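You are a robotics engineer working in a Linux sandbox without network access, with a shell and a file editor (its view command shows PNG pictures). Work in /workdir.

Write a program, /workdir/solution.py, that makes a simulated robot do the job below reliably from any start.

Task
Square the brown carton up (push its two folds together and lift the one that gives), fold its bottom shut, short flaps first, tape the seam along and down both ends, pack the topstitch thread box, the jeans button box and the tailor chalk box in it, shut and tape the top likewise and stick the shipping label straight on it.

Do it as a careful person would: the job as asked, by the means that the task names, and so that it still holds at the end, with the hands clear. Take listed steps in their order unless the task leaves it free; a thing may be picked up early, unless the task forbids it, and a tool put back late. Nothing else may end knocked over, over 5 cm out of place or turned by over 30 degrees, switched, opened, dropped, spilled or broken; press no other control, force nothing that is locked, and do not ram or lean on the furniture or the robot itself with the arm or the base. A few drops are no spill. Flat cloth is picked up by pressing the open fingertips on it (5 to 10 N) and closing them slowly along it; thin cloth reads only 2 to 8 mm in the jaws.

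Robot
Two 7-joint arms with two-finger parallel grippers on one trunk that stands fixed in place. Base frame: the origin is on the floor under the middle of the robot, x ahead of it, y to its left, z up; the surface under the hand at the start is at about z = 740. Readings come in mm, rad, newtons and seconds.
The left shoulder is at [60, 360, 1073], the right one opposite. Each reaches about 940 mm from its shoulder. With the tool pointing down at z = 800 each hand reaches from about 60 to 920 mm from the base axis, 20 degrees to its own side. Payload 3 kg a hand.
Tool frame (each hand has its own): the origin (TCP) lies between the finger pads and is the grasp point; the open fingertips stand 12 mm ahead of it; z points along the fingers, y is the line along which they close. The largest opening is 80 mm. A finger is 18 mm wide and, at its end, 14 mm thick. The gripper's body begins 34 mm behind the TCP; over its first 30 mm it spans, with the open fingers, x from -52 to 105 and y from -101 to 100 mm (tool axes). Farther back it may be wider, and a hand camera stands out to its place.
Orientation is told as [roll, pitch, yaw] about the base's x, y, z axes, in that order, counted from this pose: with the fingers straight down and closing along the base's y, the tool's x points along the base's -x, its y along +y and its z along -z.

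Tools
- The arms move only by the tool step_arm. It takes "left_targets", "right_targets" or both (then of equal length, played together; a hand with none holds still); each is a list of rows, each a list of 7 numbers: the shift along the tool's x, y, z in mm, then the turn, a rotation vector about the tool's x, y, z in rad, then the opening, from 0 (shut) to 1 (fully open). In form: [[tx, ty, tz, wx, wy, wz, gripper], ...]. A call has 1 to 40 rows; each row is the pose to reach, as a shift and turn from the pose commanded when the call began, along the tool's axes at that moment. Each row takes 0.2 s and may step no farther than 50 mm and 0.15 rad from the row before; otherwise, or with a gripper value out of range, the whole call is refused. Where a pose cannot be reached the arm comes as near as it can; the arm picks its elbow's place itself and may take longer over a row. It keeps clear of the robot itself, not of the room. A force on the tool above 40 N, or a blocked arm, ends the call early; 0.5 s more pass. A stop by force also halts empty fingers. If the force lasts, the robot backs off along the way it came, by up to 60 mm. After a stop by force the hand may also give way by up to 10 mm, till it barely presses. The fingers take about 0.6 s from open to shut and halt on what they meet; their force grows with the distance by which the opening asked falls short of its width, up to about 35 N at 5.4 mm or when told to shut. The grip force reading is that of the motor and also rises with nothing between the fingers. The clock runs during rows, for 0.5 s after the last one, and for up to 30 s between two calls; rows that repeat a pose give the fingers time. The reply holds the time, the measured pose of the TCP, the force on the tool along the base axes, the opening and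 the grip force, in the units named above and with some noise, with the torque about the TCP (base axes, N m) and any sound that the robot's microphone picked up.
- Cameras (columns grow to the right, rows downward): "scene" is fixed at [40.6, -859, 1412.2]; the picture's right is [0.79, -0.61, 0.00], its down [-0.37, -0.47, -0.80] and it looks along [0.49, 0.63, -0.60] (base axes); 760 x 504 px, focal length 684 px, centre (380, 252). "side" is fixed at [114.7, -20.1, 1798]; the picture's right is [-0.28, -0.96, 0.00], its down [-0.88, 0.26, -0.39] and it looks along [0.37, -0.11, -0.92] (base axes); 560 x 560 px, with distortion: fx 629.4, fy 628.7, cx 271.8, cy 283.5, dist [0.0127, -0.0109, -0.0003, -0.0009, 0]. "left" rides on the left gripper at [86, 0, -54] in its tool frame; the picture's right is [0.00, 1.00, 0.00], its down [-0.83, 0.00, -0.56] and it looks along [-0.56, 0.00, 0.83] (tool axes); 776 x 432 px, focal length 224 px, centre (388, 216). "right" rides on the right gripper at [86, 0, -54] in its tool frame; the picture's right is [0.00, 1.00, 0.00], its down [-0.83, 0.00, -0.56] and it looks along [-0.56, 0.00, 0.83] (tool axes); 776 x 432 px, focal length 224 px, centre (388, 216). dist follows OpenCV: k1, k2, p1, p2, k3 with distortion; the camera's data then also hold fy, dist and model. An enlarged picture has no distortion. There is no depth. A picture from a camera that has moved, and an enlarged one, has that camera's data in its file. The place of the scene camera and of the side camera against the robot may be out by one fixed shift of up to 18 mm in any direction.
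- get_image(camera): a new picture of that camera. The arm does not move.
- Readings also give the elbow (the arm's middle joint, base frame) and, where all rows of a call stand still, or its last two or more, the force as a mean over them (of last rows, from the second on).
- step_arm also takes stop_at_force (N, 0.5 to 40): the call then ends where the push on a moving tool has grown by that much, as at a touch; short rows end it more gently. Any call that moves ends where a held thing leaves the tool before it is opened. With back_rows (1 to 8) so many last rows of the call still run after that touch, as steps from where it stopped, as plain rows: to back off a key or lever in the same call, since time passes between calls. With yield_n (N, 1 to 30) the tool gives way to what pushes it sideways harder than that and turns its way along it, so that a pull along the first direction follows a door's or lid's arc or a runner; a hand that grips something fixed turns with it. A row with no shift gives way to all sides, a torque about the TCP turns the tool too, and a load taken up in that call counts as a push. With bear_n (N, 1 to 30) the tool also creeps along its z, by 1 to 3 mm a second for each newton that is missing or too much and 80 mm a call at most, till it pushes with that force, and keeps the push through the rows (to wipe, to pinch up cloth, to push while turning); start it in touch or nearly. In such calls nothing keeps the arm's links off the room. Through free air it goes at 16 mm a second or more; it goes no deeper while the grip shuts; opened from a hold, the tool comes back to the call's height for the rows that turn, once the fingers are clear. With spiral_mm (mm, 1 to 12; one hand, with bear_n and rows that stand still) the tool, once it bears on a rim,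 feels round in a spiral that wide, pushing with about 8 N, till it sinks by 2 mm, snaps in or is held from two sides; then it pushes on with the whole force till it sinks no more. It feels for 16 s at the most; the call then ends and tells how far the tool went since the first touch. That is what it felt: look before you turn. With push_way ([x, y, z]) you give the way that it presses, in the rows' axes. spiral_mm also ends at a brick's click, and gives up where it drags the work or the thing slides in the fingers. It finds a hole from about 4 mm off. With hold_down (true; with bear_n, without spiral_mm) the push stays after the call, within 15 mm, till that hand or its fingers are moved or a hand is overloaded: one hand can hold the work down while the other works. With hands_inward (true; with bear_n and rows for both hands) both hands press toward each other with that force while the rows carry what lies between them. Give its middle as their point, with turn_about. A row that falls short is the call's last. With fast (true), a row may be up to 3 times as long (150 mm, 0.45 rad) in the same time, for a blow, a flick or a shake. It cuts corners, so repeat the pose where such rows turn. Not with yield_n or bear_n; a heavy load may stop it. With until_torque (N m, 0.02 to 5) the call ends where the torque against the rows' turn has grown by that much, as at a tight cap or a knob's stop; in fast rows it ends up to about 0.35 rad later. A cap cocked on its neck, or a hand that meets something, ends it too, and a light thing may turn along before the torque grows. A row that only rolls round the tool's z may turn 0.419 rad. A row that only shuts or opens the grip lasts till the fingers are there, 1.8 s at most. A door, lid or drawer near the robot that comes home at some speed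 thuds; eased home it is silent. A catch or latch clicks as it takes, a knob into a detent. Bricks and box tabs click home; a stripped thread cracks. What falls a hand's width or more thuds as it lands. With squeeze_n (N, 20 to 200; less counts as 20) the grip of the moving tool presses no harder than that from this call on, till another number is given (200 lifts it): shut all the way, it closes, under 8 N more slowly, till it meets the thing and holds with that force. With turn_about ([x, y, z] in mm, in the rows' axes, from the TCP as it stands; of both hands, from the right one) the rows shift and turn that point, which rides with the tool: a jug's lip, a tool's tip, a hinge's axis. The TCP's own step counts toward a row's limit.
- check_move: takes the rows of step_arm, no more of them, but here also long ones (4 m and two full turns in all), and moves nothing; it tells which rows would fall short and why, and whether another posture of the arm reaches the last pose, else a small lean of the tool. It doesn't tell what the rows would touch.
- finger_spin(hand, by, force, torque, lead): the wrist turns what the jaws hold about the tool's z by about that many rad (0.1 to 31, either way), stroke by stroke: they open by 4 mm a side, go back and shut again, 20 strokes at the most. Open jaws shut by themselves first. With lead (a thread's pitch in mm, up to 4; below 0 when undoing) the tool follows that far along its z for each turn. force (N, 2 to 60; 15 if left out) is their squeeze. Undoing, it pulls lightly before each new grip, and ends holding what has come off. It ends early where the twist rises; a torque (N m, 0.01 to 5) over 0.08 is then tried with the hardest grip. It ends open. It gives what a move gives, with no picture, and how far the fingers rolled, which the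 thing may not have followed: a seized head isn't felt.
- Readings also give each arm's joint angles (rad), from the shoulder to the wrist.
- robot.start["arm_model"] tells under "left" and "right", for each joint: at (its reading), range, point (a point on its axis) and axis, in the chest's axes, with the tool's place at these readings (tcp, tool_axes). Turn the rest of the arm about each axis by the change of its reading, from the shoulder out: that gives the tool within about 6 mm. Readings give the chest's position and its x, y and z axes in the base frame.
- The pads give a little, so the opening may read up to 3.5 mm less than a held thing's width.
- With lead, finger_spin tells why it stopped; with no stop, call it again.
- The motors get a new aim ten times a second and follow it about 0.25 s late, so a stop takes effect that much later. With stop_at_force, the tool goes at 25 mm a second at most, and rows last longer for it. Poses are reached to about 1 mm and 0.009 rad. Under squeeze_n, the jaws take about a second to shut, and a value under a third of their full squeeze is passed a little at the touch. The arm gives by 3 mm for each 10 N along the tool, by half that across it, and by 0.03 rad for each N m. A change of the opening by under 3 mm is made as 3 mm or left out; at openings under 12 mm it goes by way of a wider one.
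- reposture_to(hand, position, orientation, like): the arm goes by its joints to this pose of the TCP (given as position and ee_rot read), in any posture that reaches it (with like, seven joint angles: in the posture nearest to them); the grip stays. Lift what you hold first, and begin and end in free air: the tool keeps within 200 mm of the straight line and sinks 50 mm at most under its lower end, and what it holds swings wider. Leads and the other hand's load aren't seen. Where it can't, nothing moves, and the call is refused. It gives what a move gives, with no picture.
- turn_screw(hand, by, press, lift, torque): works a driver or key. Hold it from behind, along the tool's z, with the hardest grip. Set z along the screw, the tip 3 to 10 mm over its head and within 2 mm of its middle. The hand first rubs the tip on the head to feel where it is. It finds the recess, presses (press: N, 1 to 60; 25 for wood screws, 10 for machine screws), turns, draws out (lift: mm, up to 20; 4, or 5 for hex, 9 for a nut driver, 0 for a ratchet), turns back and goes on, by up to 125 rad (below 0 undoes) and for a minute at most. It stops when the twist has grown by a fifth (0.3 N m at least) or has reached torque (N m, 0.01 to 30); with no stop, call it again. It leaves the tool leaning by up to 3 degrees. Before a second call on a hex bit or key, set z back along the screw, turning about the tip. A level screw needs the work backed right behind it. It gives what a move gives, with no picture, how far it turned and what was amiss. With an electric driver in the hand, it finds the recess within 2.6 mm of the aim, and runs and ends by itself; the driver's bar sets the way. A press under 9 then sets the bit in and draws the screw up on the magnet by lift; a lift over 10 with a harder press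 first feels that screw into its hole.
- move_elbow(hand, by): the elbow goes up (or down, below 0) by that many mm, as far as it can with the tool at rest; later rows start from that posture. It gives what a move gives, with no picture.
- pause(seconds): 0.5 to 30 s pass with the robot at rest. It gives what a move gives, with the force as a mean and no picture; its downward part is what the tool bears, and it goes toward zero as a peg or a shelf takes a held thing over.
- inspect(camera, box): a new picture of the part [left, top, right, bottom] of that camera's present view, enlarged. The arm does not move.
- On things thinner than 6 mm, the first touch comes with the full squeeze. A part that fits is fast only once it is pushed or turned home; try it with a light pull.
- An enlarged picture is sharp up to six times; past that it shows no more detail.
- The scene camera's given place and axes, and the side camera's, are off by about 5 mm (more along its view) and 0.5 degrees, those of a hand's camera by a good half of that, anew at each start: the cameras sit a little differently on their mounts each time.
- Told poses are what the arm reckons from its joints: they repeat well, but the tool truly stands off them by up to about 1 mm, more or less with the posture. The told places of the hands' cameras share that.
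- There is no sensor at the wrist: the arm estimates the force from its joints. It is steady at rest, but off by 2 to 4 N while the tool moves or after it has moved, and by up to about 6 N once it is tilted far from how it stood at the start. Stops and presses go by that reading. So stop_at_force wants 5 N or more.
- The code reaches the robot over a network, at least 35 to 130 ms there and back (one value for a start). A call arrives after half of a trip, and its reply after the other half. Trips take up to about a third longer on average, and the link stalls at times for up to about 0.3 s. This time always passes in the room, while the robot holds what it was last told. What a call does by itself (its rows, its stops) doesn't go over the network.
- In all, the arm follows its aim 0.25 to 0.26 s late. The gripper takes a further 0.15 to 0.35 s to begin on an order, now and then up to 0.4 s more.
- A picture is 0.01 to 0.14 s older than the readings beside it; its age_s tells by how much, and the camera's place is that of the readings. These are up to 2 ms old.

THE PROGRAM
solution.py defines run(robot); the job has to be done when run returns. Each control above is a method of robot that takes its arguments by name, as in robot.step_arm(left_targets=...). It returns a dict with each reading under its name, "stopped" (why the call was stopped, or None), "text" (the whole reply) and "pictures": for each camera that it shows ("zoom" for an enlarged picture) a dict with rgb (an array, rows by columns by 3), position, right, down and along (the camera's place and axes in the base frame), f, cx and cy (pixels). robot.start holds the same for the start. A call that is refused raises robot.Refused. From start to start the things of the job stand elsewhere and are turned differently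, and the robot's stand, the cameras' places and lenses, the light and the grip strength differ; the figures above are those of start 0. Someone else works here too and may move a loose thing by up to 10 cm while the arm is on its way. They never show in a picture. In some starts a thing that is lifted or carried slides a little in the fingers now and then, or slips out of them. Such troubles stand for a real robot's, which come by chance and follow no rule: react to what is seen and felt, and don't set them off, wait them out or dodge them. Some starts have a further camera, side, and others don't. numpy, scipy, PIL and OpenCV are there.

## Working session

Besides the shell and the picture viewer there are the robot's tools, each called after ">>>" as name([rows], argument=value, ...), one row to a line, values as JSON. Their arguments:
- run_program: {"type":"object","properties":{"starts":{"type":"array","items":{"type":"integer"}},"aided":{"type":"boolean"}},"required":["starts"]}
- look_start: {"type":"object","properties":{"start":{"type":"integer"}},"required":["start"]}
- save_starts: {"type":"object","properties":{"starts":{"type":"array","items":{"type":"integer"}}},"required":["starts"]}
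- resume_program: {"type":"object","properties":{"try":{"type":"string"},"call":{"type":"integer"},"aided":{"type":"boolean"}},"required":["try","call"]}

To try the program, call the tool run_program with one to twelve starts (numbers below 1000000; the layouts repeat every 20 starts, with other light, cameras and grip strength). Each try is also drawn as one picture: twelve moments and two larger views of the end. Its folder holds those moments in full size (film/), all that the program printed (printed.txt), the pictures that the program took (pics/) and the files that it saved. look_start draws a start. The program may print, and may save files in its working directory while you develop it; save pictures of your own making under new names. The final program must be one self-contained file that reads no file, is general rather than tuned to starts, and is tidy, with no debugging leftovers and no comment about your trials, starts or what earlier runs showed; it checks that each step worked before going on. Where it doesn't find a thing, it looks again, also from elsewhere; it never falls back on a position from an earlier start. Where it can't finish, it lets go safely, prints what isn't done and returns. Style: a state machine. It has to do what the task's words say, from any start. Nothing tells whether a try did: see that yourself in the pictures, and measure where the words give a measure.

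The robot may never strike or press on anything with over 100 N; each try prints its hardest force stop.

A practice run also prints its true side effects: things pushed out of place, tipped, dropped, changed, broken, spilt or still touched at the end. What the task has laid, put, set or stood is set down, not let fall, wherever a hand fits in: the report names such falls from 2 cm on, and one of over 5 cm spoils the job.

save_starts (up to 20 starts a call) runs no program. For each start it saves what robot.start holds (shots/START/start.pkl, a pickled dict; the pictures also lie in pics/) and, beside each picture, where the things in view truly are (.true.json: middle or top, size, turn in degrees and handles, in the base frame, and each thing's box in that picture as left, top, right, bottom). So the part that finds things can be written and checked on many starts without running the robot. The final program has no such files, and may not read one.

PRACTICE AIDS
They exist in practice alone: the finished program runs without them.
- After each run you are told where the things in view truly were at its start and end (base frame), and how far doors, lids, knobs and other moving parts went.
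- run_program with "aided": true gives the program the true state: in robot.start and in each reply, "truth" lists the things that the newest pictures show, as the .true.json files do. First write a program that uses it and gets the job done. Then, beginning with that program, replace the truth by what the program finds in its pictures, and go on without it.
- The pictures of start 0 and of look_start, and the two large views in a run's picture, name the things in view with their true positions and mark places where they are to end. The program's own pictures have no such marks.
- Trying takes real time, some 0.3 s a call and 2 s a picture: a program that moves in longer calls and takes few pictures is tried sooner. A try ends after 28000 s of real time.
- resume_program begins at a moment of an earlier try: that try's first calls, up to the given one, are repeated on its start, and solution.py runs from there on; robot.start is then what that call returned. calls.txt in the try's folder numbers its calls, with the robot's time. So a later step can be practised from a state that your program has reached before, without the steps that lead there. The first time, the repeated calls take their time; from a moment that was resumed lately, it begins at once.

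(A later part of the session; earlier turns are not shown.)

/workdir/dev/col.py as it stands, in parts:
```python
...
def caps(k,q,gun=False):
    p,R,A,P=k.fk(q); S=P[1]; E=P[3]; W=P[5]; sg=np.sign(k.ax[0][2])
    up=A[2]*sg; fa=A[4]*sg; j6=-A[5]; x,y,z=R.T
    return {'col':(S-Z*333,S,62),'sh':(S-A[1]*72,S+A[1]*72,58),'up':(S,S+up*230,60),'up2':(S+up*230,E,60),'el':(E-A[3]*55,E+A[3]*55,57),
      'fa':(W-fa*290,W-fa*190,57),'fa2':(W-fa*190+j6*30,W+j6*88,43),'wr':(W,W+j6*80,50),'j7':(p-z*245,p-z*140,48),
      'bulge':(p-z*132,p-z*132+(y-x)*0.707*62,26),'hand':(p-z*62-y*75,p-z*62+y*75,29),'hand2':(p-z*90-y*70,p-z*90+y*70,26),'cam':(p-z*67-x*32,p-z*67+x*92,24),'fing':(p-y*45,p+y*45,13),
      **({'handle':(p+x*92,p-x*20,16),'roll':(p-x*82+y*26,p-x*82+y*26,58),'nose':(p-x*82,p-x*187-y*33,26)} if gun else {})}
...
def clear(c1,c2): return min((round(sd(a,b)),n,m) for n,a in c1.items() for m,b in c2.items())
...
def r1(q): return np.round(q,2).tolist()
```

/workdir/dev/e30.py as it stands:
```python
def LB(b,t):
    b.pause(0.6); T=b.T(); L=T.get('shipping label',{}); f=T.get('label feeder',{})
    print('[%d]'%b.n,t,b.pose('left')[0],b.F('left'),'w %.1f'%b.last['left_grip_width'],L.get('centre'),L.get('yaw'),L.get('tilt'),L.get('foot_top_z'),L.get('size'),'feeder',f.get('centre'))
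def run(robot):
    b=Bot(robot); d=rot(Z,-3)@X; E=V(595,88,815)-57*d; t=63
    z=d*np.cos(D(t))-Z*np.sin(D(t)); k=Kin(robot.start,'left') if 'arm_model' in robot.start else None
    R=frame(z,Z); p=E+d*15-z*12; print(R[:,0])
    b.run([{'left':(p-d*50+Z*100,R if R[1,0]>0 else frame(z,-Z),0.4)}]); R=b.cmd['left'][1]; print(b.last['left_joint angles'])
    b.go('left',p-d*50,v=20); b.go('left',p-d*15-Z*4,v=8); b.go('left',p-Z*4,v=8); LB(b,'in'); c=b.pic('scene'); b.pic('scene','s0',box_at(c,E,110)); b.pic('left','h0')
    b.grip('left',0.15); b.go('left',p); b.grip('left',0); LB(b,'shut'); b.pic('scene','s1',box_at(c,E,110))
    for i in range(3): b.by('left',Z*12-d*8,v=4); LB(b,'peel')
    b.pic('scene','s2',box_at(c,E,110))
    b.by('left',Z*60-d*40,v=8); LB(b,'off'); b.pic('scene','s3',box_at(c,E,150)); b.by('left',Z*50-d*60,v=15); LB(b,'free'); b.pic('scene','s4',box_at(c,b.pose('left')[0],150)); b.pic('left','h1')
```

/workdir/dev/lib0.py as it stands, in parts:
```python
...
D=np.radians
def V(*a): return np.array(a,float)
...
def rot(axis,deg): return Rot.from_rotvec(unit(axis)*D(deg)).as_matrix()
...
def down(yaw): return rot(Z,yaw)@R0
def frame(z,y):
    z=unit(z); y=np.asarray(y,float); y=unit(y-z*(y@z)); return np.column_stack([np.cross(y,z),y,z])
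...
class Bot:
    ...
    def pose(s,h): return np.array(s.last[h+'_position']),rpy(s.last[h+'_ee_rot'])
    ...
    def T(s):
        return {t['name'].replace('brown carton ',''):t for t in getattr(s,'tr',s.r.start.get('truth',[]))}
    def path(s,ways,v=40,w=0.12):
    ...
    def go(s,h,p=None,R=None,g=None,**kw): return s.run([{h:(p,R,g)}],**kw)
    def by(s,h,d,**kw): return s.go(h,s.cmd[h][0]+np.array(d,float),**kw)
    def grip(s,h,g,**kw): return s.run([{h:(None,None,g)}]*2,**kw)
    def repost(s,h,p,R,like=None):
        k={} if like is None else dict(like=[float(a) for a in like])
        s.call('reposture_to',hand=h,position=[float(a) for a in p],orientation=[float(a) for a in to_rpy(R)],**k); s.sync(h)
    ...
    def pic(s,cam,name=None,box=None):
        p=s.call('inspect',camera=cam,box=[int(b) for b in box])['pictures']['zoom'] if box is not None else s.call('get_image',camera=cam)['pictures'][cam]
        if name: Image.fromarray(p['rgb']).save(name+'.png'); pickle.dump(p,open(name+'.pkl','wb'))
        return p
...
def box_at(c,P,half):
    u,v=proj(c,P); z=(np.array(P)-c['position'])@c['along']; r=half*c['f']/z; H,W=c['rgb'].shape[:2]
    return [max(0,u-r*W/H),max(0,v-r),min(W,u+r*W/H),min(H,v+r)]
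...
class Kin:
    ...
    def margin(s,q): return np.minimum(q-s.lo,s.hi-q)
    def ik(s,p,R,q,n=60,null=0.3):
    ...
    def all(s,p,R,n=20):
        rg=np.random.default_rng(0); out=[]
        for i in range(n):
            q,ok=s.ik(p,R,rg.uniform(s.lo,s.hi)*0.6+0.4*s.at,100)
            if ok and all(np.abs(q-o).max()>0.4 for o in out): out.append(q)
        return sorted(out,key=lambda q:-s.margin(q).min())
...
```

View /workdir/v/a.png

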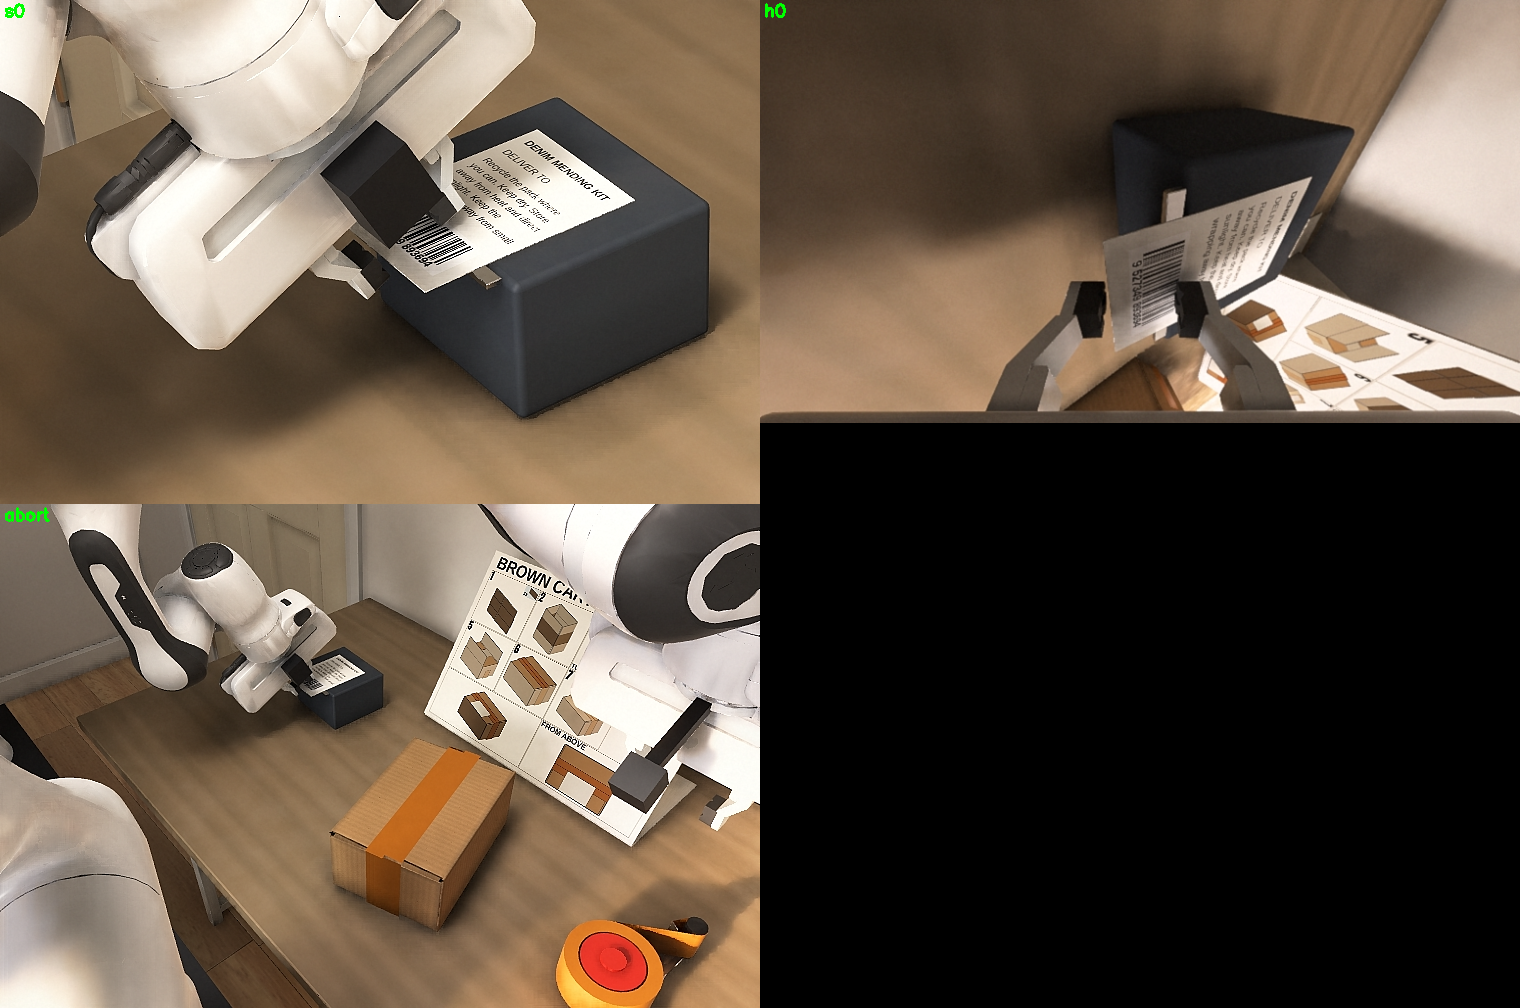

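```bash
cd /workdir; python3 - <<'E'
s=open('dev/e30.py').read()
s=s.replace("p=E+d*15-z*12","p=E+d*11-z*12+Z*1").replace("b.go('left',p-d*15-Z*4,v=8); b.go('left',p-Z*4,v=8)","b.go('left',p,v=8)").replace("b.grip('left',0.15); b.go('left',p); b.grip('left',0)","b.grip('left',0.18); LB(b,'half'); b.grip('left',0)")
open('dev/e30.py','w').write(s)
E
dev/mk e30.py
```

```text
(no output)
```

>>> resume_program(try="046_start7", call=374, aided=true)

```text
start 7: the program ran to its end; ended at 750 s after 16 calls; force stops 0; side effects: none; picture: runs/048_start7/film.png
truly, at the start (base frame, mm): brown carton middle [485.0, -200.0, 742.0], turned -90.0 degrees; topstitch thread box middle [515.0, 164.0, 757.0], turned 78.0 degrees; brown carton inside top [440.0, -200.0, 818.0], turned -90.0 degrees; jeans button box middle [348.0, -5.0, 755.0], turned -48.0 degrees; tailor chalk box middle [327.0, 236.0, 752.0], turned 91.0 degrees; shipping label middle [595.0, 80.0, 815.0], turned -90.0 degrees; label feeder middle [621.0, 80.0, 777.0], turned -90.0 degrees; brown carton back top flap middle [574.0, -350.0, 751.0], turned to 0.0 degrees (shut 90.0, open 0.0); brown carton front top flap middle [574.0, -200.0, 742.0], turned to 0.0 degrees (shut 90.0, open 0.0); brown carton left top flap middle [570.0, -165.0, 748.0], turned to 0.0 degrees (shut 90.0, open 0.0); brown carton back wall middle [485.0, -350.0, 751.0], turned to 178.0 degrees (shut 90.0, open 0.0); carton leaflet middle [814.0, -250.0, 873.0], turned -90.0 degrees; brown carton right top flap middle [570.0, -385.0, 744.0], turned to -0.0 degrees (shut 90.0, open 0.0); brown carton left wall middle [485.0, -165.0, 748.0], turned to 2.0 degrees (shut 90.0, open 0.0); brown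 carton right wall middle [485.0, -385.0, 744.0], turned to 2.0 degrees (shut 90.0, open 0.0); brown carton back bottom flap middle [396.0, -350.0, 751.0], turned to 0.0 degrees (shut 90.0, open 0.0)
truly, at the end (base frame, mm): brown carton middle [516.0, -341.0, 792.0], turned -163.0 degrees; shipping label middle [594.0, 88.0, 815.0], turned -94.0 degrees; label feeder middle [622.0, 87.0, 777.0], turned -93.0 degrees; brown carton back wall middle [465.0, -196.0, 792.0], turned to 92.4 degrees (shut 90.0, open 0.0); brown carton back top flap middle [476.0, -232.0, 843.0], turned to 90.3 degrees (shut 90.0, open 0.0); red tape gun middle [469.0, -569.0, 769.0], turned 10.0 degrees; brown carton left wall middle [597.0, -235.0, 792.0], turned to 87.6 degrees (shut 90.0, open 0.0); brown carton left top flap middle [561.0, -248.0, 839.0], turned to 90.0 degrees (shut 90.0, open 0.0); brown carton back bottom flap middle [476.0, -232.0, 742.0], turned to 90.1 degrees (shut 90.0, open 0.0); brown carton front top flap middle [504.0, -304.0, 843.0], turned to 90.3 degrees (shut 90.0, open 0.0); brown carton right top flap middle [419.0, -288.0, 839.0], turned to 90.1 degrees (shut 90.0, open 0.0); brown carton right wall middle [383.0, -301.0, 792.0], turned to 87.6 degrees (shut 90.0, open 0.0); carton leaflet middle [814.0, -250.0, 873.0], turned -90.0 degrees
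truly, parts that move: brown carton back top flap turns from 90 (shut) to 0 (open) degrees: 0 at the start, 0 to 90.3 on the way, 90.3 at the end; brown carton front top flap turns from 90 (shut) to 0 (open) degrees: 0 at the start, 0 to 90.3 on the way, 90.3 at the end; brown carton left top flap turns from 90 (shut) to 0 (open) degrees: 0 at the start, 0 to 90 on the way, 90 at the end; brown carton back wall turns from 90 (shut) to 0 (open) degrees: 178 at the start, 92.4 to 178 on the way, 92.4 at the end; brown carton right top flap turns from 90 (shut) to 0 (open) degrees: -0 at the start, -0 to 90.1 on the way, 90.1 at the end; brown carton left wall turns from 90 (shut) to 0 (open) degrees: 2 at the start, 2 to 87.6 on the way, 87.6 at the end; brown carton right wall turns from 90 (shut) to 0 (open) degrees: 2 at the start, 2 to 87.6 on the way, 87.6 at the end; brown carton back bottom flap turns from 90 (shut) to 0 (open) degrees: 0 at the start, 0 to 90.1 on the way, 90.1 at the end
[ 0.1  1.  -0. ]
[-1.171, -0.25, 1.759, 2.611, -0.195, 0.084, -0.785]
[4] in [544.6  90.6 827.3] [-1.4  0.9  1.2] w 32.0 [595.0, 88.0, 815.0] -93.0 0 [814.0, 816.0] [76.0, 114.0, 0.0] feeder [621.0, 87.0, 777.0]
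[9] half [542.7  90.6 827.1] [-4.9  1.  -0.2] w 14.6 [596.0, 88.0, 816.0] -93.0 0 [815.0, 818.0] [76.0, 114.0, 0.0] feeder [622.0, 87.0, 777.0]
[11] shut [542.2  89.9 830.7] [-8.6  3.1 10.2] w 6.7 [598.0, 88.0, 819.0] -93.0 0 [815.0, 824.0] [76.0, 114.0, 0.0] feeder [622.0, 87.0, 777.0]
[14] peel [536.7  90.7 838.7] [-3.9  1.1  3.2] w 0.0 [594.0, 88.0, 815.0] -94.0 0 [815.0, 816.0] [76.0, 114.0, 0.0] feeder [622.0, 87.0, 777.0]
  [15] ['stopped in row 1 (left hand): the held thing left the tool; the commanded pose is now the measured one']
[15] t=750 ABORT | L [535.8  91.8 840. ] [-0.8  1.3  0.7] 0 R [ 448.9 -559.8 1100.4] [1.3 1.7 0.8] 44 | [516.0, -341.0, 792.0] -163.0 90 bbf=90 btf=90 ftf=90 ltf=90 lw=88 rtf=90
[-1.932, -0.469, 2.473, 2.466, -0.194, -0.106, -0.77] [-0.276, -0.365, -0.182, 2.374, -0.07, 1.124, -0.421]
aborted
```

```bash
cd /workdir; dev/mont -c 2 -w 700 s0 s1
```

```text
/workdir/runs/048_start7 2
```

View /workdir/v/a.png

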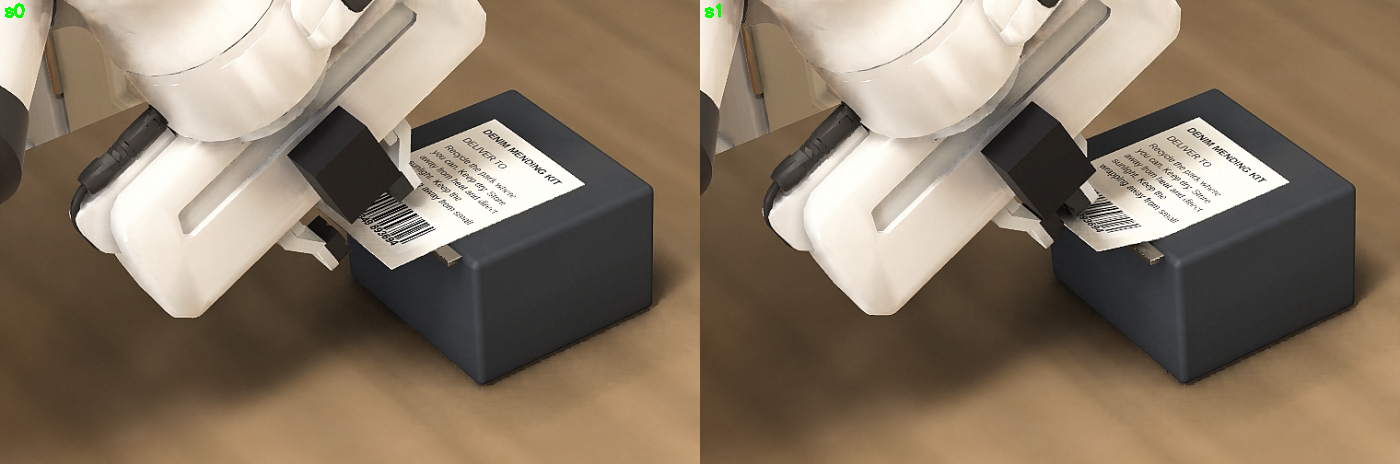

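```bash
cd /workdir; cat > dev/ik6.py <<'E'
import sys; sys.path.insert(0,'/workdir/dev')
from col import *
k=K['left']
F=[(608,-15,-92),(635,128,-117),(671,180,-90),(745,-36,-63),(537,98,-80),(621,80,-90),(670,225,-88),(832,9,-99),(687,86,-109),(621,200,-79)]
for f in F:
    d=rot(Z,f[2]+90)@X; E=V(f[0],f[1],815)-83*d; o=[]
    for ph in (-40,-20,0,20,40):
        t=42; z=d*np.cos(D(t))-Z*np.sin(D(t)); 
        R=frame(z,Z); R=R if R[1,0]>0 else frame(z,-Z); R=R@rot(Y,ph); p=E-d*20-z*12
        Q=k.all(p,R,5)
        o.append('%d:%5.2f'%(ph,k.margin(Q[0]).min() if Q else -1))
        if f[0]==621 and f[1]==80 and Q: print(ph,R[:,2],r1(Q[0]))
    print(f,*o)
E
python3 dev/ik6.py
```

```text
(608, -15, -92) -40: 0.04 -20: 0.28 0: 0.79 20: 0.91 40: 0.99
(635, 128, -117) -40: 0.41 -20: 0.41 0: 0.22 20: 0.36 40: 0.58
(671, 180, -90) -40: 0.33 -20: 0.16 0: 0.43 20: 0.67 40: 0.81
(745, -36, -63) -40: 0.37 -20: 0.89 0: 0.81 20: 0.62 40:-1.00
(537, 98, -80) -40:-1.00 -20: 0.35 0: 0.48 20: 0.63 40: 0.86
-40 [ 0.6 -0.6 -0.5] [1.78, 0.89, -1.1, 2.51, 2.75, 1.06, -3.28]
-20 [ 0.7 -0.3 -0.6] [-0.73, 0.9, 1.11, 2.44, -2.71, 0.74, 0.76]
0 [ 0.7  0.  -0.7] [-0.17, 0.5, 0.76, 2.4, -2.2, 0.79, 0.89]
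20 [ 0.7  0.3 -0.6] [0.03, 0.54, 0.72, 2.31, -1.76, 1.1, 0.69]
40 [ 0.6  0.6 -0.5] [0.25, 0.66, 0.62, 2.11, -1.46, 1.43, 0.59]
(621, 80, -90) -40: 0.12 -20: 0.15 0: 0.64 20: 0.73 40: 0.92
(670, 225, -88) -40: 0.38 -20: 0.17 0: 0.38 20: 0.63 40: 0.76
(832, 9, -99) -40: 0.42 -20: 0.50 0: 0.78 20: 0.88 40: 0.78
(687, 86, -109) -40: 0.40 -20: 0.35 0: 0.29 20: 0.65 40: 0.84
(621, 200, -79) -40: 0.06 -20: 0.12 0: 0.52 20: 0.61 40: 0.79
```

```bash
cd /workdir; python3 - <<'E'
s=open('dev/e30.py').read()
s=s[:s.index('def run')]+'''def run(robot):
    b=Bot(robot); d=rot(Z,-3)@X; E=V(595,88,815)-57*d; t=42
    z=d*np.cos(D(t))-Z*np.sin(D(t)); R=frame(z,Z)@rot(Y,15); p=E+d*12-R[:,2]*12
    b.grip('left',0.33); b.repost('left',p-d*50+Z*100,R,[0.03,0.54,0.72,2.31,-1.76,1.1,0.69]); print(b.last['left_joint angles'])
    b.go('left',p-d*40,v=20); b.go('left',p,v=8); LB(b,'in'); c=b.pic('scene'); b.pic('scene','s0',box_at(c,E,110)); b.pic('left','h0'); print(b.last['left_joint angles'])
    b.go('left',p+Z*8,v=4); LB(b,'scoop'); b.go('left',p+Z*9+d*2,g=0.17); b.grip('left',0.17); LB(b,'half')
    b.grip('left',0); LB(b,'shut'); b.pic('scene','s1',box_at(c,E,110)); b.strict=False
    for i in range(4): b.by('left',Z*12+d*2,v=4); LB(b,'peel')
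    b.pic('scene','s2',box_at(c,E,110))
    b.by('left',Z*60,v=8); LB(b,'off'); b.pic('scene','s3',box_at(c,E+Z*40,150)); b.by('left',Z*30-d*60,v=15); LB(b,'free'); b.pic('scene','s4',box_at(c,b.pose('left')[0],150)); b.pic('left','h1')
'''
open('dev/e30.py','w').write(s)
E
dev/mk e30.py
```

```text
(no output)
```

>>> resume_program(try="046_start7", call=374, aided=true)

```text
start 7: the program ran to its end; ended at 770 s after 32 calls; force stops 0; side effects: kit label is still touched; picture: runs/049_start7/film.png
truly, at the start (base frame, mm): brown carton middle [485.0, -200.0, 742.0], turned -90.0 degrees; topstitch thread box middle [515.0, 164.0, 757.0], turned 78.0 degrees; brown carton inside top [440.0, -200.0, 818.0], turned -90.0 degrees; jeans button box middle [348.0, -5.0, 755.0], turned -48.0 degrees; tailor chalk box middle [327.0, 236.0, 752.0], turned 91.0 degrees; shipping label middle [595.0, 80.0, 815.0], turned -90.0 degrees; label feeder middle [621.0, 80.0, 777.0], turned -90.0 degrees; brown carton back top flap middle [574.0, -350.0, 751.0], turned to 0.0 degrees (shut 90.0, open 0.0); brown carton front top flap middle [574.0, -200.0, 742.0], turned to 0.0 degrees (shut 90.0, open 0.0); brown carton left top flap middle [570.0, -165.0, 748.0], turned to 0.0 degrees (shut 90.0, open 0.0); brown carton back wall middle [485.0, -350.0, 751.0], turned to 178.0 degrees (shut 90.0, open 0.0); carton leaflet middle [814.0, -250.0, 873.0], turned -90.0 degrees; brown carton right top flap middle [570.0, -385.0, 744.0], turned to -0.0 degrees (shut 90.0, open 0.0); brown carton left wall middle [485.0, -165.0, 748.0], turned to 2.0 degrees (shut 90.0, open 0.0); brown carton right wall middle [485.0, -385.0, 744.0], turned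 to 2.0 degrees (shut 90.0, open 0.0); brown carton back bottom flap middle [396.0, -350.0, 751.0], turned to 0.0 degrees (shut 90.0, open 0.0)
truly, at the end (base frame, mm): brown carton middle [516.0, -341.0, 792.0], turned -163.0 degrees; shipping label middle [529.0, 92.0, 927.0], turned -93.0 degrees; label feeder middle [620.0, 87.0, 777.0], turned -93.0 degrees; red tape gun middle [469.0, -569.0, 769.0], turned 10.0 degrees; brown carton back wall middle [465.0, -196.0, 792.0], turned to 92.4 degrees (shut 90.0, open 0.0); brown carton back top flap middle [476.0, -232.0, 843.0], turned to 90.3 degrees (shut 90.0, open 0.0); brown carton front top flap middle [504.0, -304.0, 843.0], turned to 90.3 degrees (shut 90.0, open 0.0); brown carton left top flap middle [561.0, -248.0, 839.0], turned to 90.0 degrees (shut 90.0, open 0.0); brown carton right top flap middle [419.0, -288.0, 839.0], turned to 90.1 degrees (shut 90.0, open 0.0); brown carton left wall middle [597.0, -235.0, 792.0], turned to 87.6 degrees (shut 90.0, open 0.0); brown carton back bottom flap middle [476.0, -232.0, 742.0], turned to 90.1 degrees (shut 90.0, open 0.0); brown carton right wall middle [383.0, -301.0, 792.0], turned to 87.6 degrees (shut 90.0, open 0.0)
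truly, parts that move: brown carton back top flap turns from 90 (shut) to 0 (open) degrees: 0 at the start, 0 to 90.3 on the way, 90.3 at the end; brown carton front top flap turns from 90 (shut) to 0 (open) degrees: 0 at the start, 0 to 90.3 on the way, 90.3 at the end; brown carton left top flap turns from 90 (shut) to 0 (open) degrees: 0 at the start, 0 to 90 on the way, 90 at the end; brown carton back wall turns from 90 (shut) to 0 (open) degrees: 178 at the start, 92.4 to 178 on the way, 92.4 at the end; brown carton right top flap turns from 90 (shut) to 0 (open) degrees: -0 at the start, -0 to 90.1 on the way, 90.1 at the end; brown carton left wall turns from 90 (shut) to 0 (open) degrees: 2 at the start, 2 to 87.6 on the way, 87.6 at the end; brown carton right wall turns from 90 (shut) to 0 (open) degrees: 2 at the start, 2 to 87.6 on the way, 87.6 at the end; brown carton back bottom flap turns from 90 (shut) to 0 (open) degrees: 0 at the start, 0 to 90.1 on the way, 90.1 at the end
[-0.358, 0.171, 1.058, 2.484, -1.649, 0.819, 0.545]
[5] in [540.7  87.7 822.7] [ 0.2 -1.6  2.2] w 26.0 [595.0, 88.0, 815.0] -93.0 0 [814.0, 816.0] [76.0, 114.0, 0.0] feeder [621.0, 87.0, 777.0]
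[-0.187, 0.613, 0.834, 2.304, -1.974, 1.035, 0.648]
[10] scoop [540.5  87.8 831.2] [ 1.2 -1.7 -0.8] w 26.0 [595.0, 88.0, 816.0] -93.0 0 [815.0, 817.0] [76.0, 114.0, 0.0] feeder [621.0, 87.0, 777.0]
[13] half [542.5  87.2 832. ] [-1.9 -0.2 -0.5] w 14.0 [596.0, 88.0, 820.0] -93.0 4 [815.0, 826.0] [76.0, 114.0, 0.0] feeder [621.0, 86.0, 777.0]
[15] shut [546.4  87.3 837.8] [ 6.1  0.8 13.2] w 1.0 [599.0, 88.0, 826.0] -93.0 0 [815.0, 838.0] [76.0, 114.0, 0.0] feeder [621.0, 86.0, 777.0]
[18] peel [545.   87.4 843.9] [-0.7  0.6  1.4] w 0.2 [597.0, 88.0, 830.0] -93.0 5 [815.0, 844.0] [76.0, 114.0, 0.0] feeder [620.0, 87.0, 777.0]
[20] peel [547.1  87.4 856.1] [ 0.1 -0.2  0.1] w 0.2 [598.0, 88.0, 835.0] -93.0 19 [815.0, 856.0] [76.0, 114.0, 0.0] feeder [620.0, 87.0, 777.0]
[22] peel [548.5  87.1 867.9] [-0.3  1.1  0.8] w 0.2 [598.0, 88.0, 841.0] -93.0 27 [815.0, 868.0] [76.0, 114.0, 0.0] feeder [620.0, 87.0, 777.0]
[24] peel [550.8  87.2 880.3] [-0.3 -0.2 -0.2] w 0.2 [598.0, 88.0, 848.0] -93.0 35 [815.0, 880.0] [76.0, 114.0, 0.0] feeder [620.0, 87.0, 777.0]
[27] off [551.5  86.8 939.6] [-1.9 -1.1  1. ] w 0.2 [588.0, 88.0, 896.0] -93.0 53 [852.0, 940.0] [76.0, 114.0, 0.0] feeder [620.0, 87.0, 777.0]
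[30] free [491.9  90.4 970.6] [ 0.2 -0.7  0.7] w 0.2 [529.0, 92.0, 927.0] -93.0 53 [883.0, 970.0] [76.0, 114.0, 0.0] feeder [620.0, 87.0, 777.0]
```

```bash
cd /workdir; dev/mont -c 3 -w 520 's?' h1
```

```text
/workdir/runs/049_start7 6
```

View /workdir/v/a.png

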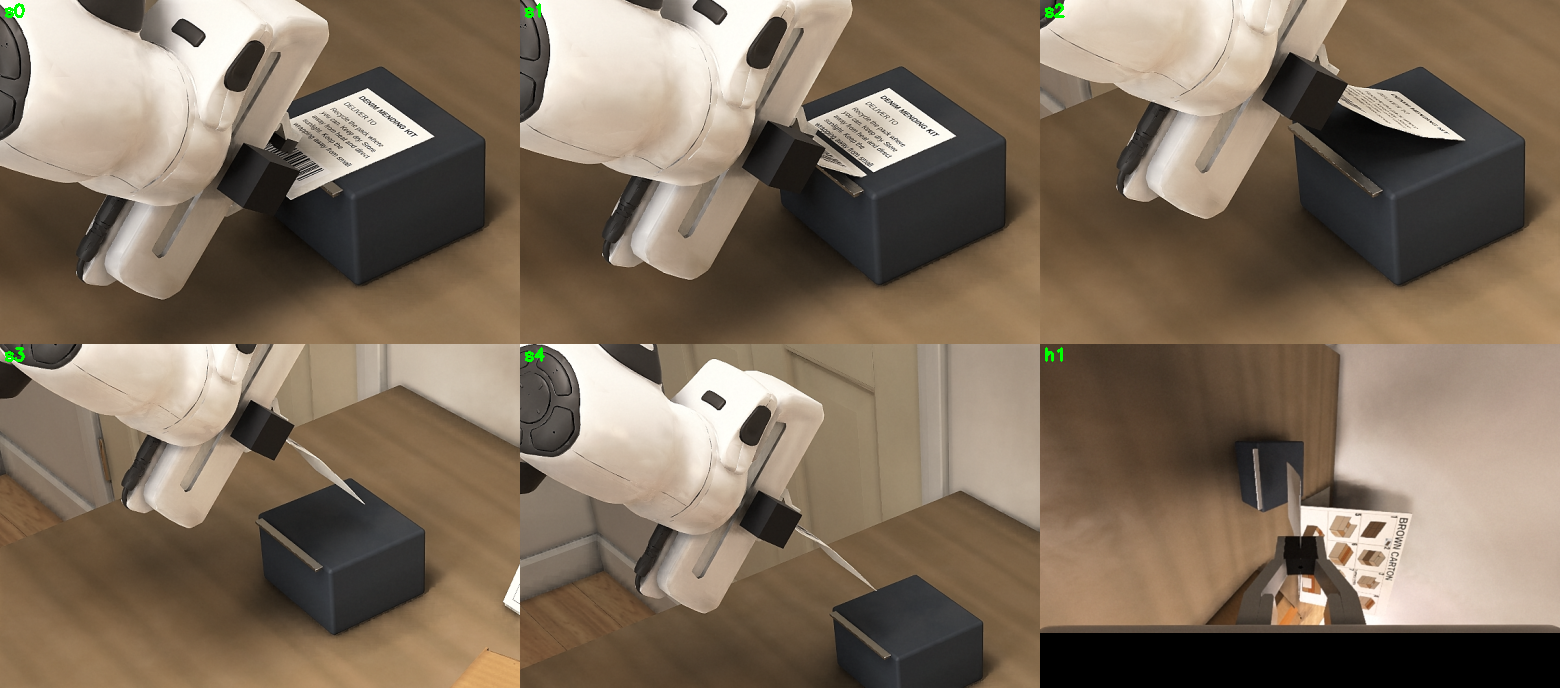

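```bash
cd /workdir; cat > dev/ik7.py <<'E'
import sys; sys.path.insert(0,'/workdir/dev')
from col import *
k=K['left']; kr=K['right']
for C,yw in ((V(490,-268,844),17),(V(500,-230,844),0),(V(500,-200,844),-20)):
  e1=rot(Z,yw)@X; e2=np.cross(Z,e1)
  Rr=rot(e1,40)@down(yw+90); qr,ok=kr.ik(C+e1*30+e2*34+Z*12,Rr,[0.05,-0.34,-0.39,2.5,0.34,1.09,-1.98],150); cr=caps(kr,qr); print(C,yw,ok,r1(qr))
  for t in (48,60):
    for ph in (-20,0,15):
        z=e1*np.cos(D(t))-Z*np.sin(D(t)); R=frame(z,Z); R=R if R[1,0]>0 else frame(z,-Z); R=R@rot(Y,ph); p=C-e1*55+e2*34+Z*25
        Q=k.all(p,R,6)
        print(t,ph,[(round(k.margin(q).min(),2),r1(q),clear(caps(k,q),cr)) for q in Q[:1]])
E
python3 dev/ik7.py
```

```text
[ 490. -268.  844.] 17 True [0.42, 0.29, -0.33, 2.35, 1.0, 0.98, -2.54]
48 -20 [(np.float64(0.97), [0.6, 0.76, 0.61, 1.76, -1.65, 0.9, 0.83], (-2, 'fing', 'hand'))]
48 0 [(np.float64(0.88), [0.75, 0.85, 0.56, 1.52, -1.29, 1.23, 0.59], (-2, 'fing', 'hand'))]
48 15 [(np.float64(0.75), [0.93, 0.98, 0.44, 1.21, -1.08, 1.51, 0.44], (-15, 'bulge', 'wr'))]
60 -20 [(np.float64(1.0), [0.58, 0.73, 0.56, 1.76, -1.43, 0.69, 0.72], (0, 'fing', 'hand'))]
60 0 [(np.float64(0.88), [0.67, 0.84, 0.61, 1.52, -1.13, 1.13, 0.47], (-6, 'bulge', 'wr'))]
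60 15 [(np.float64(0.76), [0.86, 0.96, 0.48, 1.21, -0.92, 1.44, 0.32], (-22, 'bulge', 'wr'))]
[ 500. -230.  844.] 0 True [0.43, 0.28, -0.24, 2.37, 1.24, 0.8, -2.41]
48 -20 [(np.float64(0.9), [0.33, 0.68, 0.7, 1.95, -1.96, 0.63, 0.79], (-2, 'fing', 'hand'))]
48 0 [(np.float64(1.02), [0.48, 0.71, 0.67, 1.85, -1.54, 0.97, 0.53], (-2, 'fing', 'hand'))]
48 15 [(np.float64(0.95), [0.65, 0.77, 0.6, 1.67, -1.33, 1.25, 0.41], (-14, 'bulge', 'wr'))]
60 -20 [(np.float64(0.97), [0.19, 0.76, 0.81, 1.93, -1.72, 0.54, 0.54], (0, 'fing', 'hand'))]
60 0 [(np.float64(1.0), [0.4, 0.73, 0.73, 1.82, -1.32, 0.9, 0.32], (-3, 'bulge', 'wr'))]
60 15 [(np.float64(0.95), [0.59, 0.78, 0.62, 1.63, -1.13, 1.19, 0.22], (-22, 'bulge', 'wr'))]
[ 500. -200.  844.] -20 True [0.48, 0.26, -0.18, 2.41, 1.58, 0.58, -2.35]
48 -20 [(np.float64(0.59), [-1.07, -1.06, 2.02, 2.05, 2.27, 0.5, -2.62], (-2, 'fing', 'hand'))]
48 0 [(np.float64(1.0), [0.22, 0.64, 0.75, 2.04, -1.84, 0.68, 0.42], (-2, 'fing', 'hand'))]
48 15 [(np.float64(1.07), [0.38, 0.64, 0.7, 1.97, -1.61, 0.96, 0.32], (-13, 'bulge', 'wr'))]
60 -20 [(np.float64(0.88), [-0.1, 0.85, 0.95, 2.01, -1.8, 0.36, 0.13], (0, 'fing', 'hand'))]
60 0 [(np.float64(1.02), [0.11, 0.71, 0.87, 2.0, -1.54, 0.69, 0.09], (-3, 'cam', 'hand'))]
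60 15 [(np.float64(1.04), [0.3, 0.69, 0.78, 1.91, -1.39, 0.97, 0.06], (-22, 'bulge', 'wr'))]
```

```bash
cd /workdir; python3 - <<'E'
s=open('dev/e30.py').read()
s=s[:s.index('def run')]+'''def run(robot):
    b=Bot(robot); C=V(490.5,-268.5,844); e1=rot(Z,17)@X; e2=np.cross(Z,e1); t=46; b.g['left']=0
    z=e1*np.cos(D(t))-Z*np.sin(D(t)); R=frame(z,Z)@rot(Y,15); P=lambda x,z: C+e1*x+e2*34+Z*z
    b.go('left',P(-7,140),R,v=20,w=0.06); LB(b,'over'); c=b.pic('scene'); bx=box_at(c,P(0,30),110); print(b.last['left_joint angles'])
    for i,(x,z) in enumerate(((-7,93),(-25,72),(-40,48),(-45,32),(-47,23))):
        b.go('left',P(x,z),v=5); LB(b,'z%d'%z)
        if i in(2,4): b.pic('scene','s%d'%i,bx)
    b.strict=False; b.go('left',P(-47,30),g=0.2); b.grip('left',0.2); LB(b,'open'); b.pic('scene','s5',bx)
    b.go('left',P(-60,34),v=3); LB(b,'back'); b.pic('scene','s6',bx); b.go('left',P(-80,45),v=4); LB(b,'back'); b.pic('scene','s7',bx); b.go('left',P(-90,120),v=10); LB(b,'up'); b.pic('scene','s8',bx)
'''
open('dev/e31.py','w').write(s)
E
dev/mk e31.py
```

```text
(no output)
```

>>> resume_program(try="049_start7", call=406, aided=true)

```text
start 7: the program ran to its end; ended at 805 s after 28 calls; force stops 0; side effects: none; picture: runs/050_start7/film.png
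truly, at the start (base frame, mm): brown carton middle [485.0, -200.0, 742.0], turned -90.0 degrees; topstitch thread box middle [515.0, 164.0, 757.0], turned 78.0 degrees; brown carton inside top [440.0, -200.0, 818.0], turned -90.0 degrees; jeans button box middle [348.0, -5.0, 755.0], turned -48.0 degrees; tailor chalk box middle [327.0, 236.0, 752.0], turned 91.0 degrees; shipping label middle [595.0, 80.0, 815.0], turned -90.0 degrees; label feeder middle [621.0, 80.0, 777.0], turned -90.0 degrees; brown carton back top flap middle [574.0, -350.0, 751.0], turned to 0.0 degrees (shut 90.0, open 0.0); brown carton front top flap middle [574.0, -200.0, 742.0], turned to 0.0 degrees (shut 90.0, open 0.0); brown carton left top flap middle [570.0, -165.0, 748.0], turned to 0.0 degrees (shut 90.0, open 0.0); brown carton back wall middle [485.0, -350.0, 751.0], turned to 178.0 degrees (shut 90.0, open 0.0); carton leaflet middle [814.0, -250.0, 873.0], turned -90.0 degrees; brown carton right top flap middle [570.0, -385.0, 744.0], turned to -0.0 degrees (shut 90.0, open 0.0); brown carton left wall middle [485.0, -165.0, 748.0], turned to 2.0 degrees (shut 90.0, open 0.0); brown carton right wall middle [485.0, -385.0, 744.0], turned to 2.0 degrees (shut 90.0, open 0.0); brown carton back bottom flap middle [396.0, -350.0, 751.0], turned to 0.0 degrees (shut 90.0, open 0.0)
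truly, at the end (base frame, mm): brown carton middle [512.0, -341.0, 792.0], turned -162.0 degrees; shipping label middle [474.0, -234.0, 845.0], turned -72.0 degrees; brown carton right top flap middle [415.0, -291.0, 839.0], turned to 90.1 degrees (shut 90.0, open 0.0); brown carton back top flap middle [471.0, -234.0, 843.0], turned to 90.3 degrees (shut 90.0, open 0.0); brown carton front top flap middle [501.0, -305.0, 843.0], turned to 90.2 degrees (shut 90.0, open 0.0); brown carton right wall middle [379.0, -304.0, 792.0], turned to 87.6 degrees (shut 90.0, open 0.0); brown carton back wall middle [459.0, -197.0, 792.0], turned to 92.4 degrees (shut 90.0, open 0.0); brown carton left top flap middle [556.0, -248.0, 839.0], turned to 90.0 degrees (shut 90.0, open 0.0); brown carton back bottom flap middle [471.0, -234.0, 742.0], turned to 90.1 degrees (shut 90.0, open 0.0); brown carton left wall middle [592.0, -234.0, 792.0], turned to 87.6 degrees (shut 90.0, open 0.0); red tape gun middle [469.0, -569.0, 769.0], turned 10.0 degrees; carton leaflet middle [814.0, -250.0, 873.0], turned -90.0 degrees
truly, parts that move: brown carton back top flap turns from 90 (shut) to 0 (open) degrees: 0 at the start, 0 to 90.3 on the way, 90.3 at the end; brown carton front top flap turns from 90 (shut) to 0 (open) degrees: 0 at the start, 0 to 90.3 on the way, 90.2 at the end; brown carton left top flap turns from 90 (shut) to 0 (open) degrees: 0 at the start, 0 to 90 on the way, 90 at the end; brown carton back wall turns from 90 (shut) to 0 (open) degrees: 178 at the start, 92.4 to 178 on the way, 92.4 at the end; brown carton right top flap turns from 90 (shut) to 0 (open) degrees: -0 at the start, -0 to 90.1 on the way, 90.1 at the end; brown carton left wall turns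 from 90 (shut) to 0 (open) degrees: 2 at the start, 2 to 87.6 on the way, 87.6 at the end; brown carton right wall turns from 90 (shut) to 0 (open) degrees: 2 at the start, 2 to 87.6 on the way, 87.6 at the end; brown carton back bottom flap turns from 90 (shut) to 0 (open) degrees: 0 at the start, 0 to 90.1 on the way, 90.1 at the end
[2] over [ 472.6 -238.   983.8] [0.6 0.4 0.4] w 0.2 [504.0, -226.0, 938.0] -73.0 56 [892.0, 984.0] [76.0, 114.0, 0.0] feeder [620.0, 87.0, 777.0]
[0.681, 0.965, 0.843, 1.159, -1.358, 1.749, 0.335]
[5] z93 [ 472.2 -238.   937.1] [-0.6 -1.3  2.4] w 0.2 [504.0, -226.0, 891.0] -73.0 56 [845.0, 937.0] [76.0, 114.0, 0.0] feeder [620.0, 87.0, 777.0]
[7] z72 [ 455.2 -243.   915.8] [1.4 0.  2.4] w 0.2 [497.0, -228.0, 880.0] -73.0 39 [844.0, 916.0] [76.0, 114.0, 0.0] feeder [620.0, 87.0, 777.0]
[9] z48 [ 440.7 -247.8  892.3] [0.4 0.6 1. ] w 0.2 [487.0, -231.0, 868.0] -73.0 24 [844.0, 892.0] [76.0, 114.0, 0.0] feeder [620.0, 87.0, 777.0]
[12] z32 [ 436.4 -249.2  875.6] [-0.9  0.8  2.1] w 0.2 [485.0, -232.0, 860.0] -73.0 5 [844.0, 876.0] [76.0, 114.0, 0.0] feeder [620.0, 87.0, 777.0]
[14] z23 [ 435.  -249.5  871.7] [0.1 2.7 8.8] w 0.2 [484.0, -232.0, 858.0] -73.0 0 [844.0, 872.0] [76.0, 114.0, 0.0] feeder [620.0, 87.0, 777.0]
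[18] open [ 433.5 -249.7  873.9] [ 0.6 -1.6  0.3] w 16.3 [480.0, -233.0, 856.0] -73.0 7 [844.0, 868.0] [76.0, 114.0, 0.0] feeder [620.0, 87.0, 777.0]
[21] back [ 421.8 -253.6  878.1] [1.4 1.1 0.3] w 16.3 [475.0, -234.0, 855.0] -72.0 10 [844.0, 866.0] [76.0, 114.0, 0.0] feeder [620.0, 87.0, 777.0]
[24] back [ 403.  -259.4  889.2] [0.5 0.9 1.2] w 16.3 [474.0, -234.0, 845.0] -72.0 0 [844.0, 845.0] [76.0, 114.0, 0.0] feeder [620.0, 87.0, 777.0]
[27] up [ 392.8 -262.2  964.1] [2.  1.5 1.8] w 16.3 [474.0, -234.0, 845.0] -72.0 0 [844.0, 845.0] [76.0, 114.0, 0.0] feeder None
```

```bash
cd /workdir; dev/mont -c 3 -w 520 's?'
```

```text
/workdir/runs/050_start7 6
```

View /workdir/v/a.png

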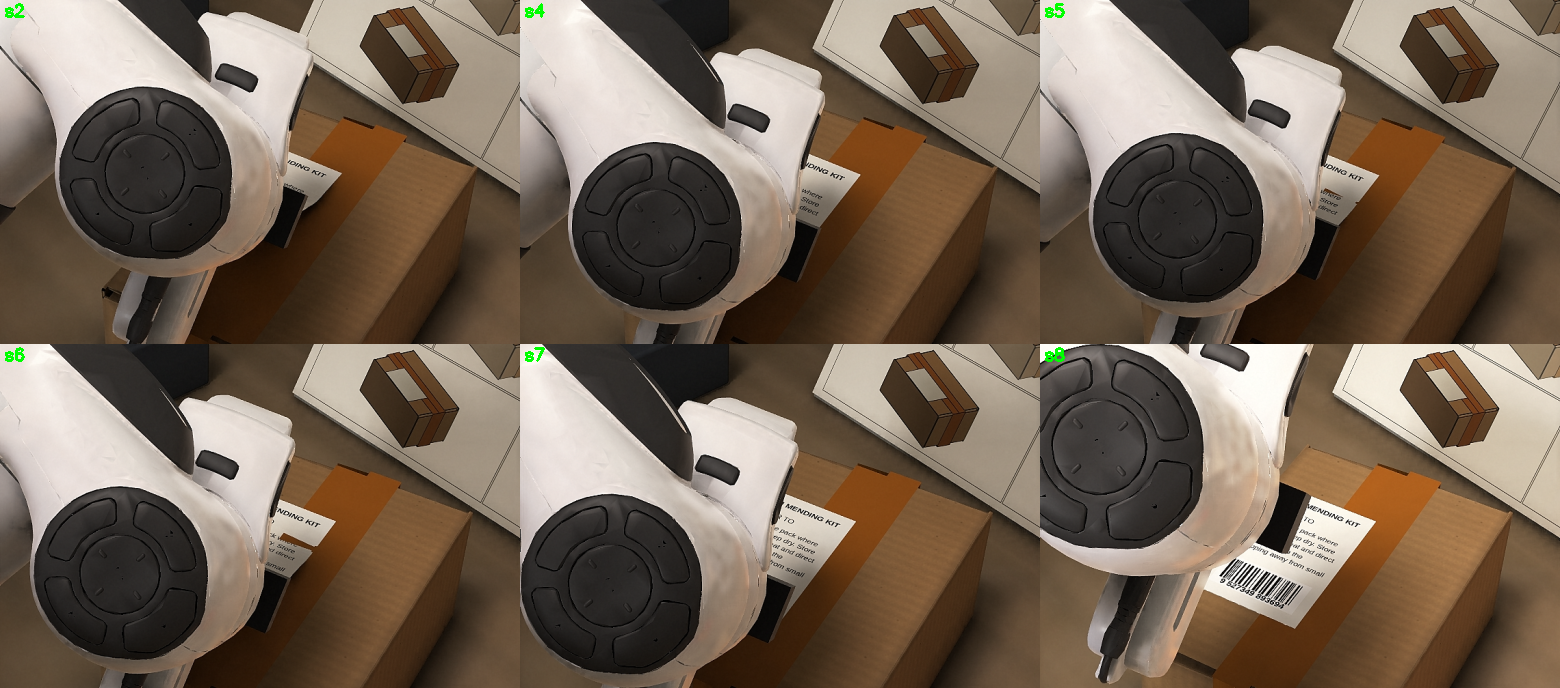

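```bash
cd /workdir; cat > dev/e32.py <<'E'
def run(robot):
    b=Bot(robot); out={}; TT={}
    def shot(name,cam,box=None):
        p=b.pic(cam,None,box); TT.update(b.T()); out[name]=dict(p,pose=b.pose(cam),truth=b.T()); return p
    b.run([{'left':(V(400,200,1130),down(0),1),'right':(V(400,-300,1130),down(0),1)}])
    L=shot('L','left'); R=shot('R','right')
    c=TT['brown carton']; d=rot(Z,c['yaw'])@X; M=np.array(c['centre'])+d*75
    shot('carton','right',box_at(R,M,230))
    g=TT.get('red tape gun'); G=np.array(g['centre']) if g else V(500,-600,769); gy=g['yaw'] if g else 0
    shot('gun','right',box_at(R,G,170))
    E=np.array(TT['shipping label']['centre']); ly=TT['shipping label']['yaw']+90
    b.run([{'left':(E-rot(Z,ly)@X*50+Z*130,down(ly)),'right':(G-rot(Z,gy)@X*48+Z*170,down(gy))}])
    shot('label','left'); shot('gun2','right')
    for n in ('topstitch thread box','tailor chalk box','jeans button box'):
        t=TT[n]; yw=min((t['yaw']+180*k for k in range(-3,3)),key=lambda a:abs(a+80))
        b.go('left',np.array(t['centre'])*V(1,1,0)+Z*930,down(yw)@rot(Y,15)); shot(n.split()[1],'left')
    out['truth']=TT; pickle.dump(out,open('data.pkl','wb'))
E
dev/mk e32.py
```

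```text
(no output)
```

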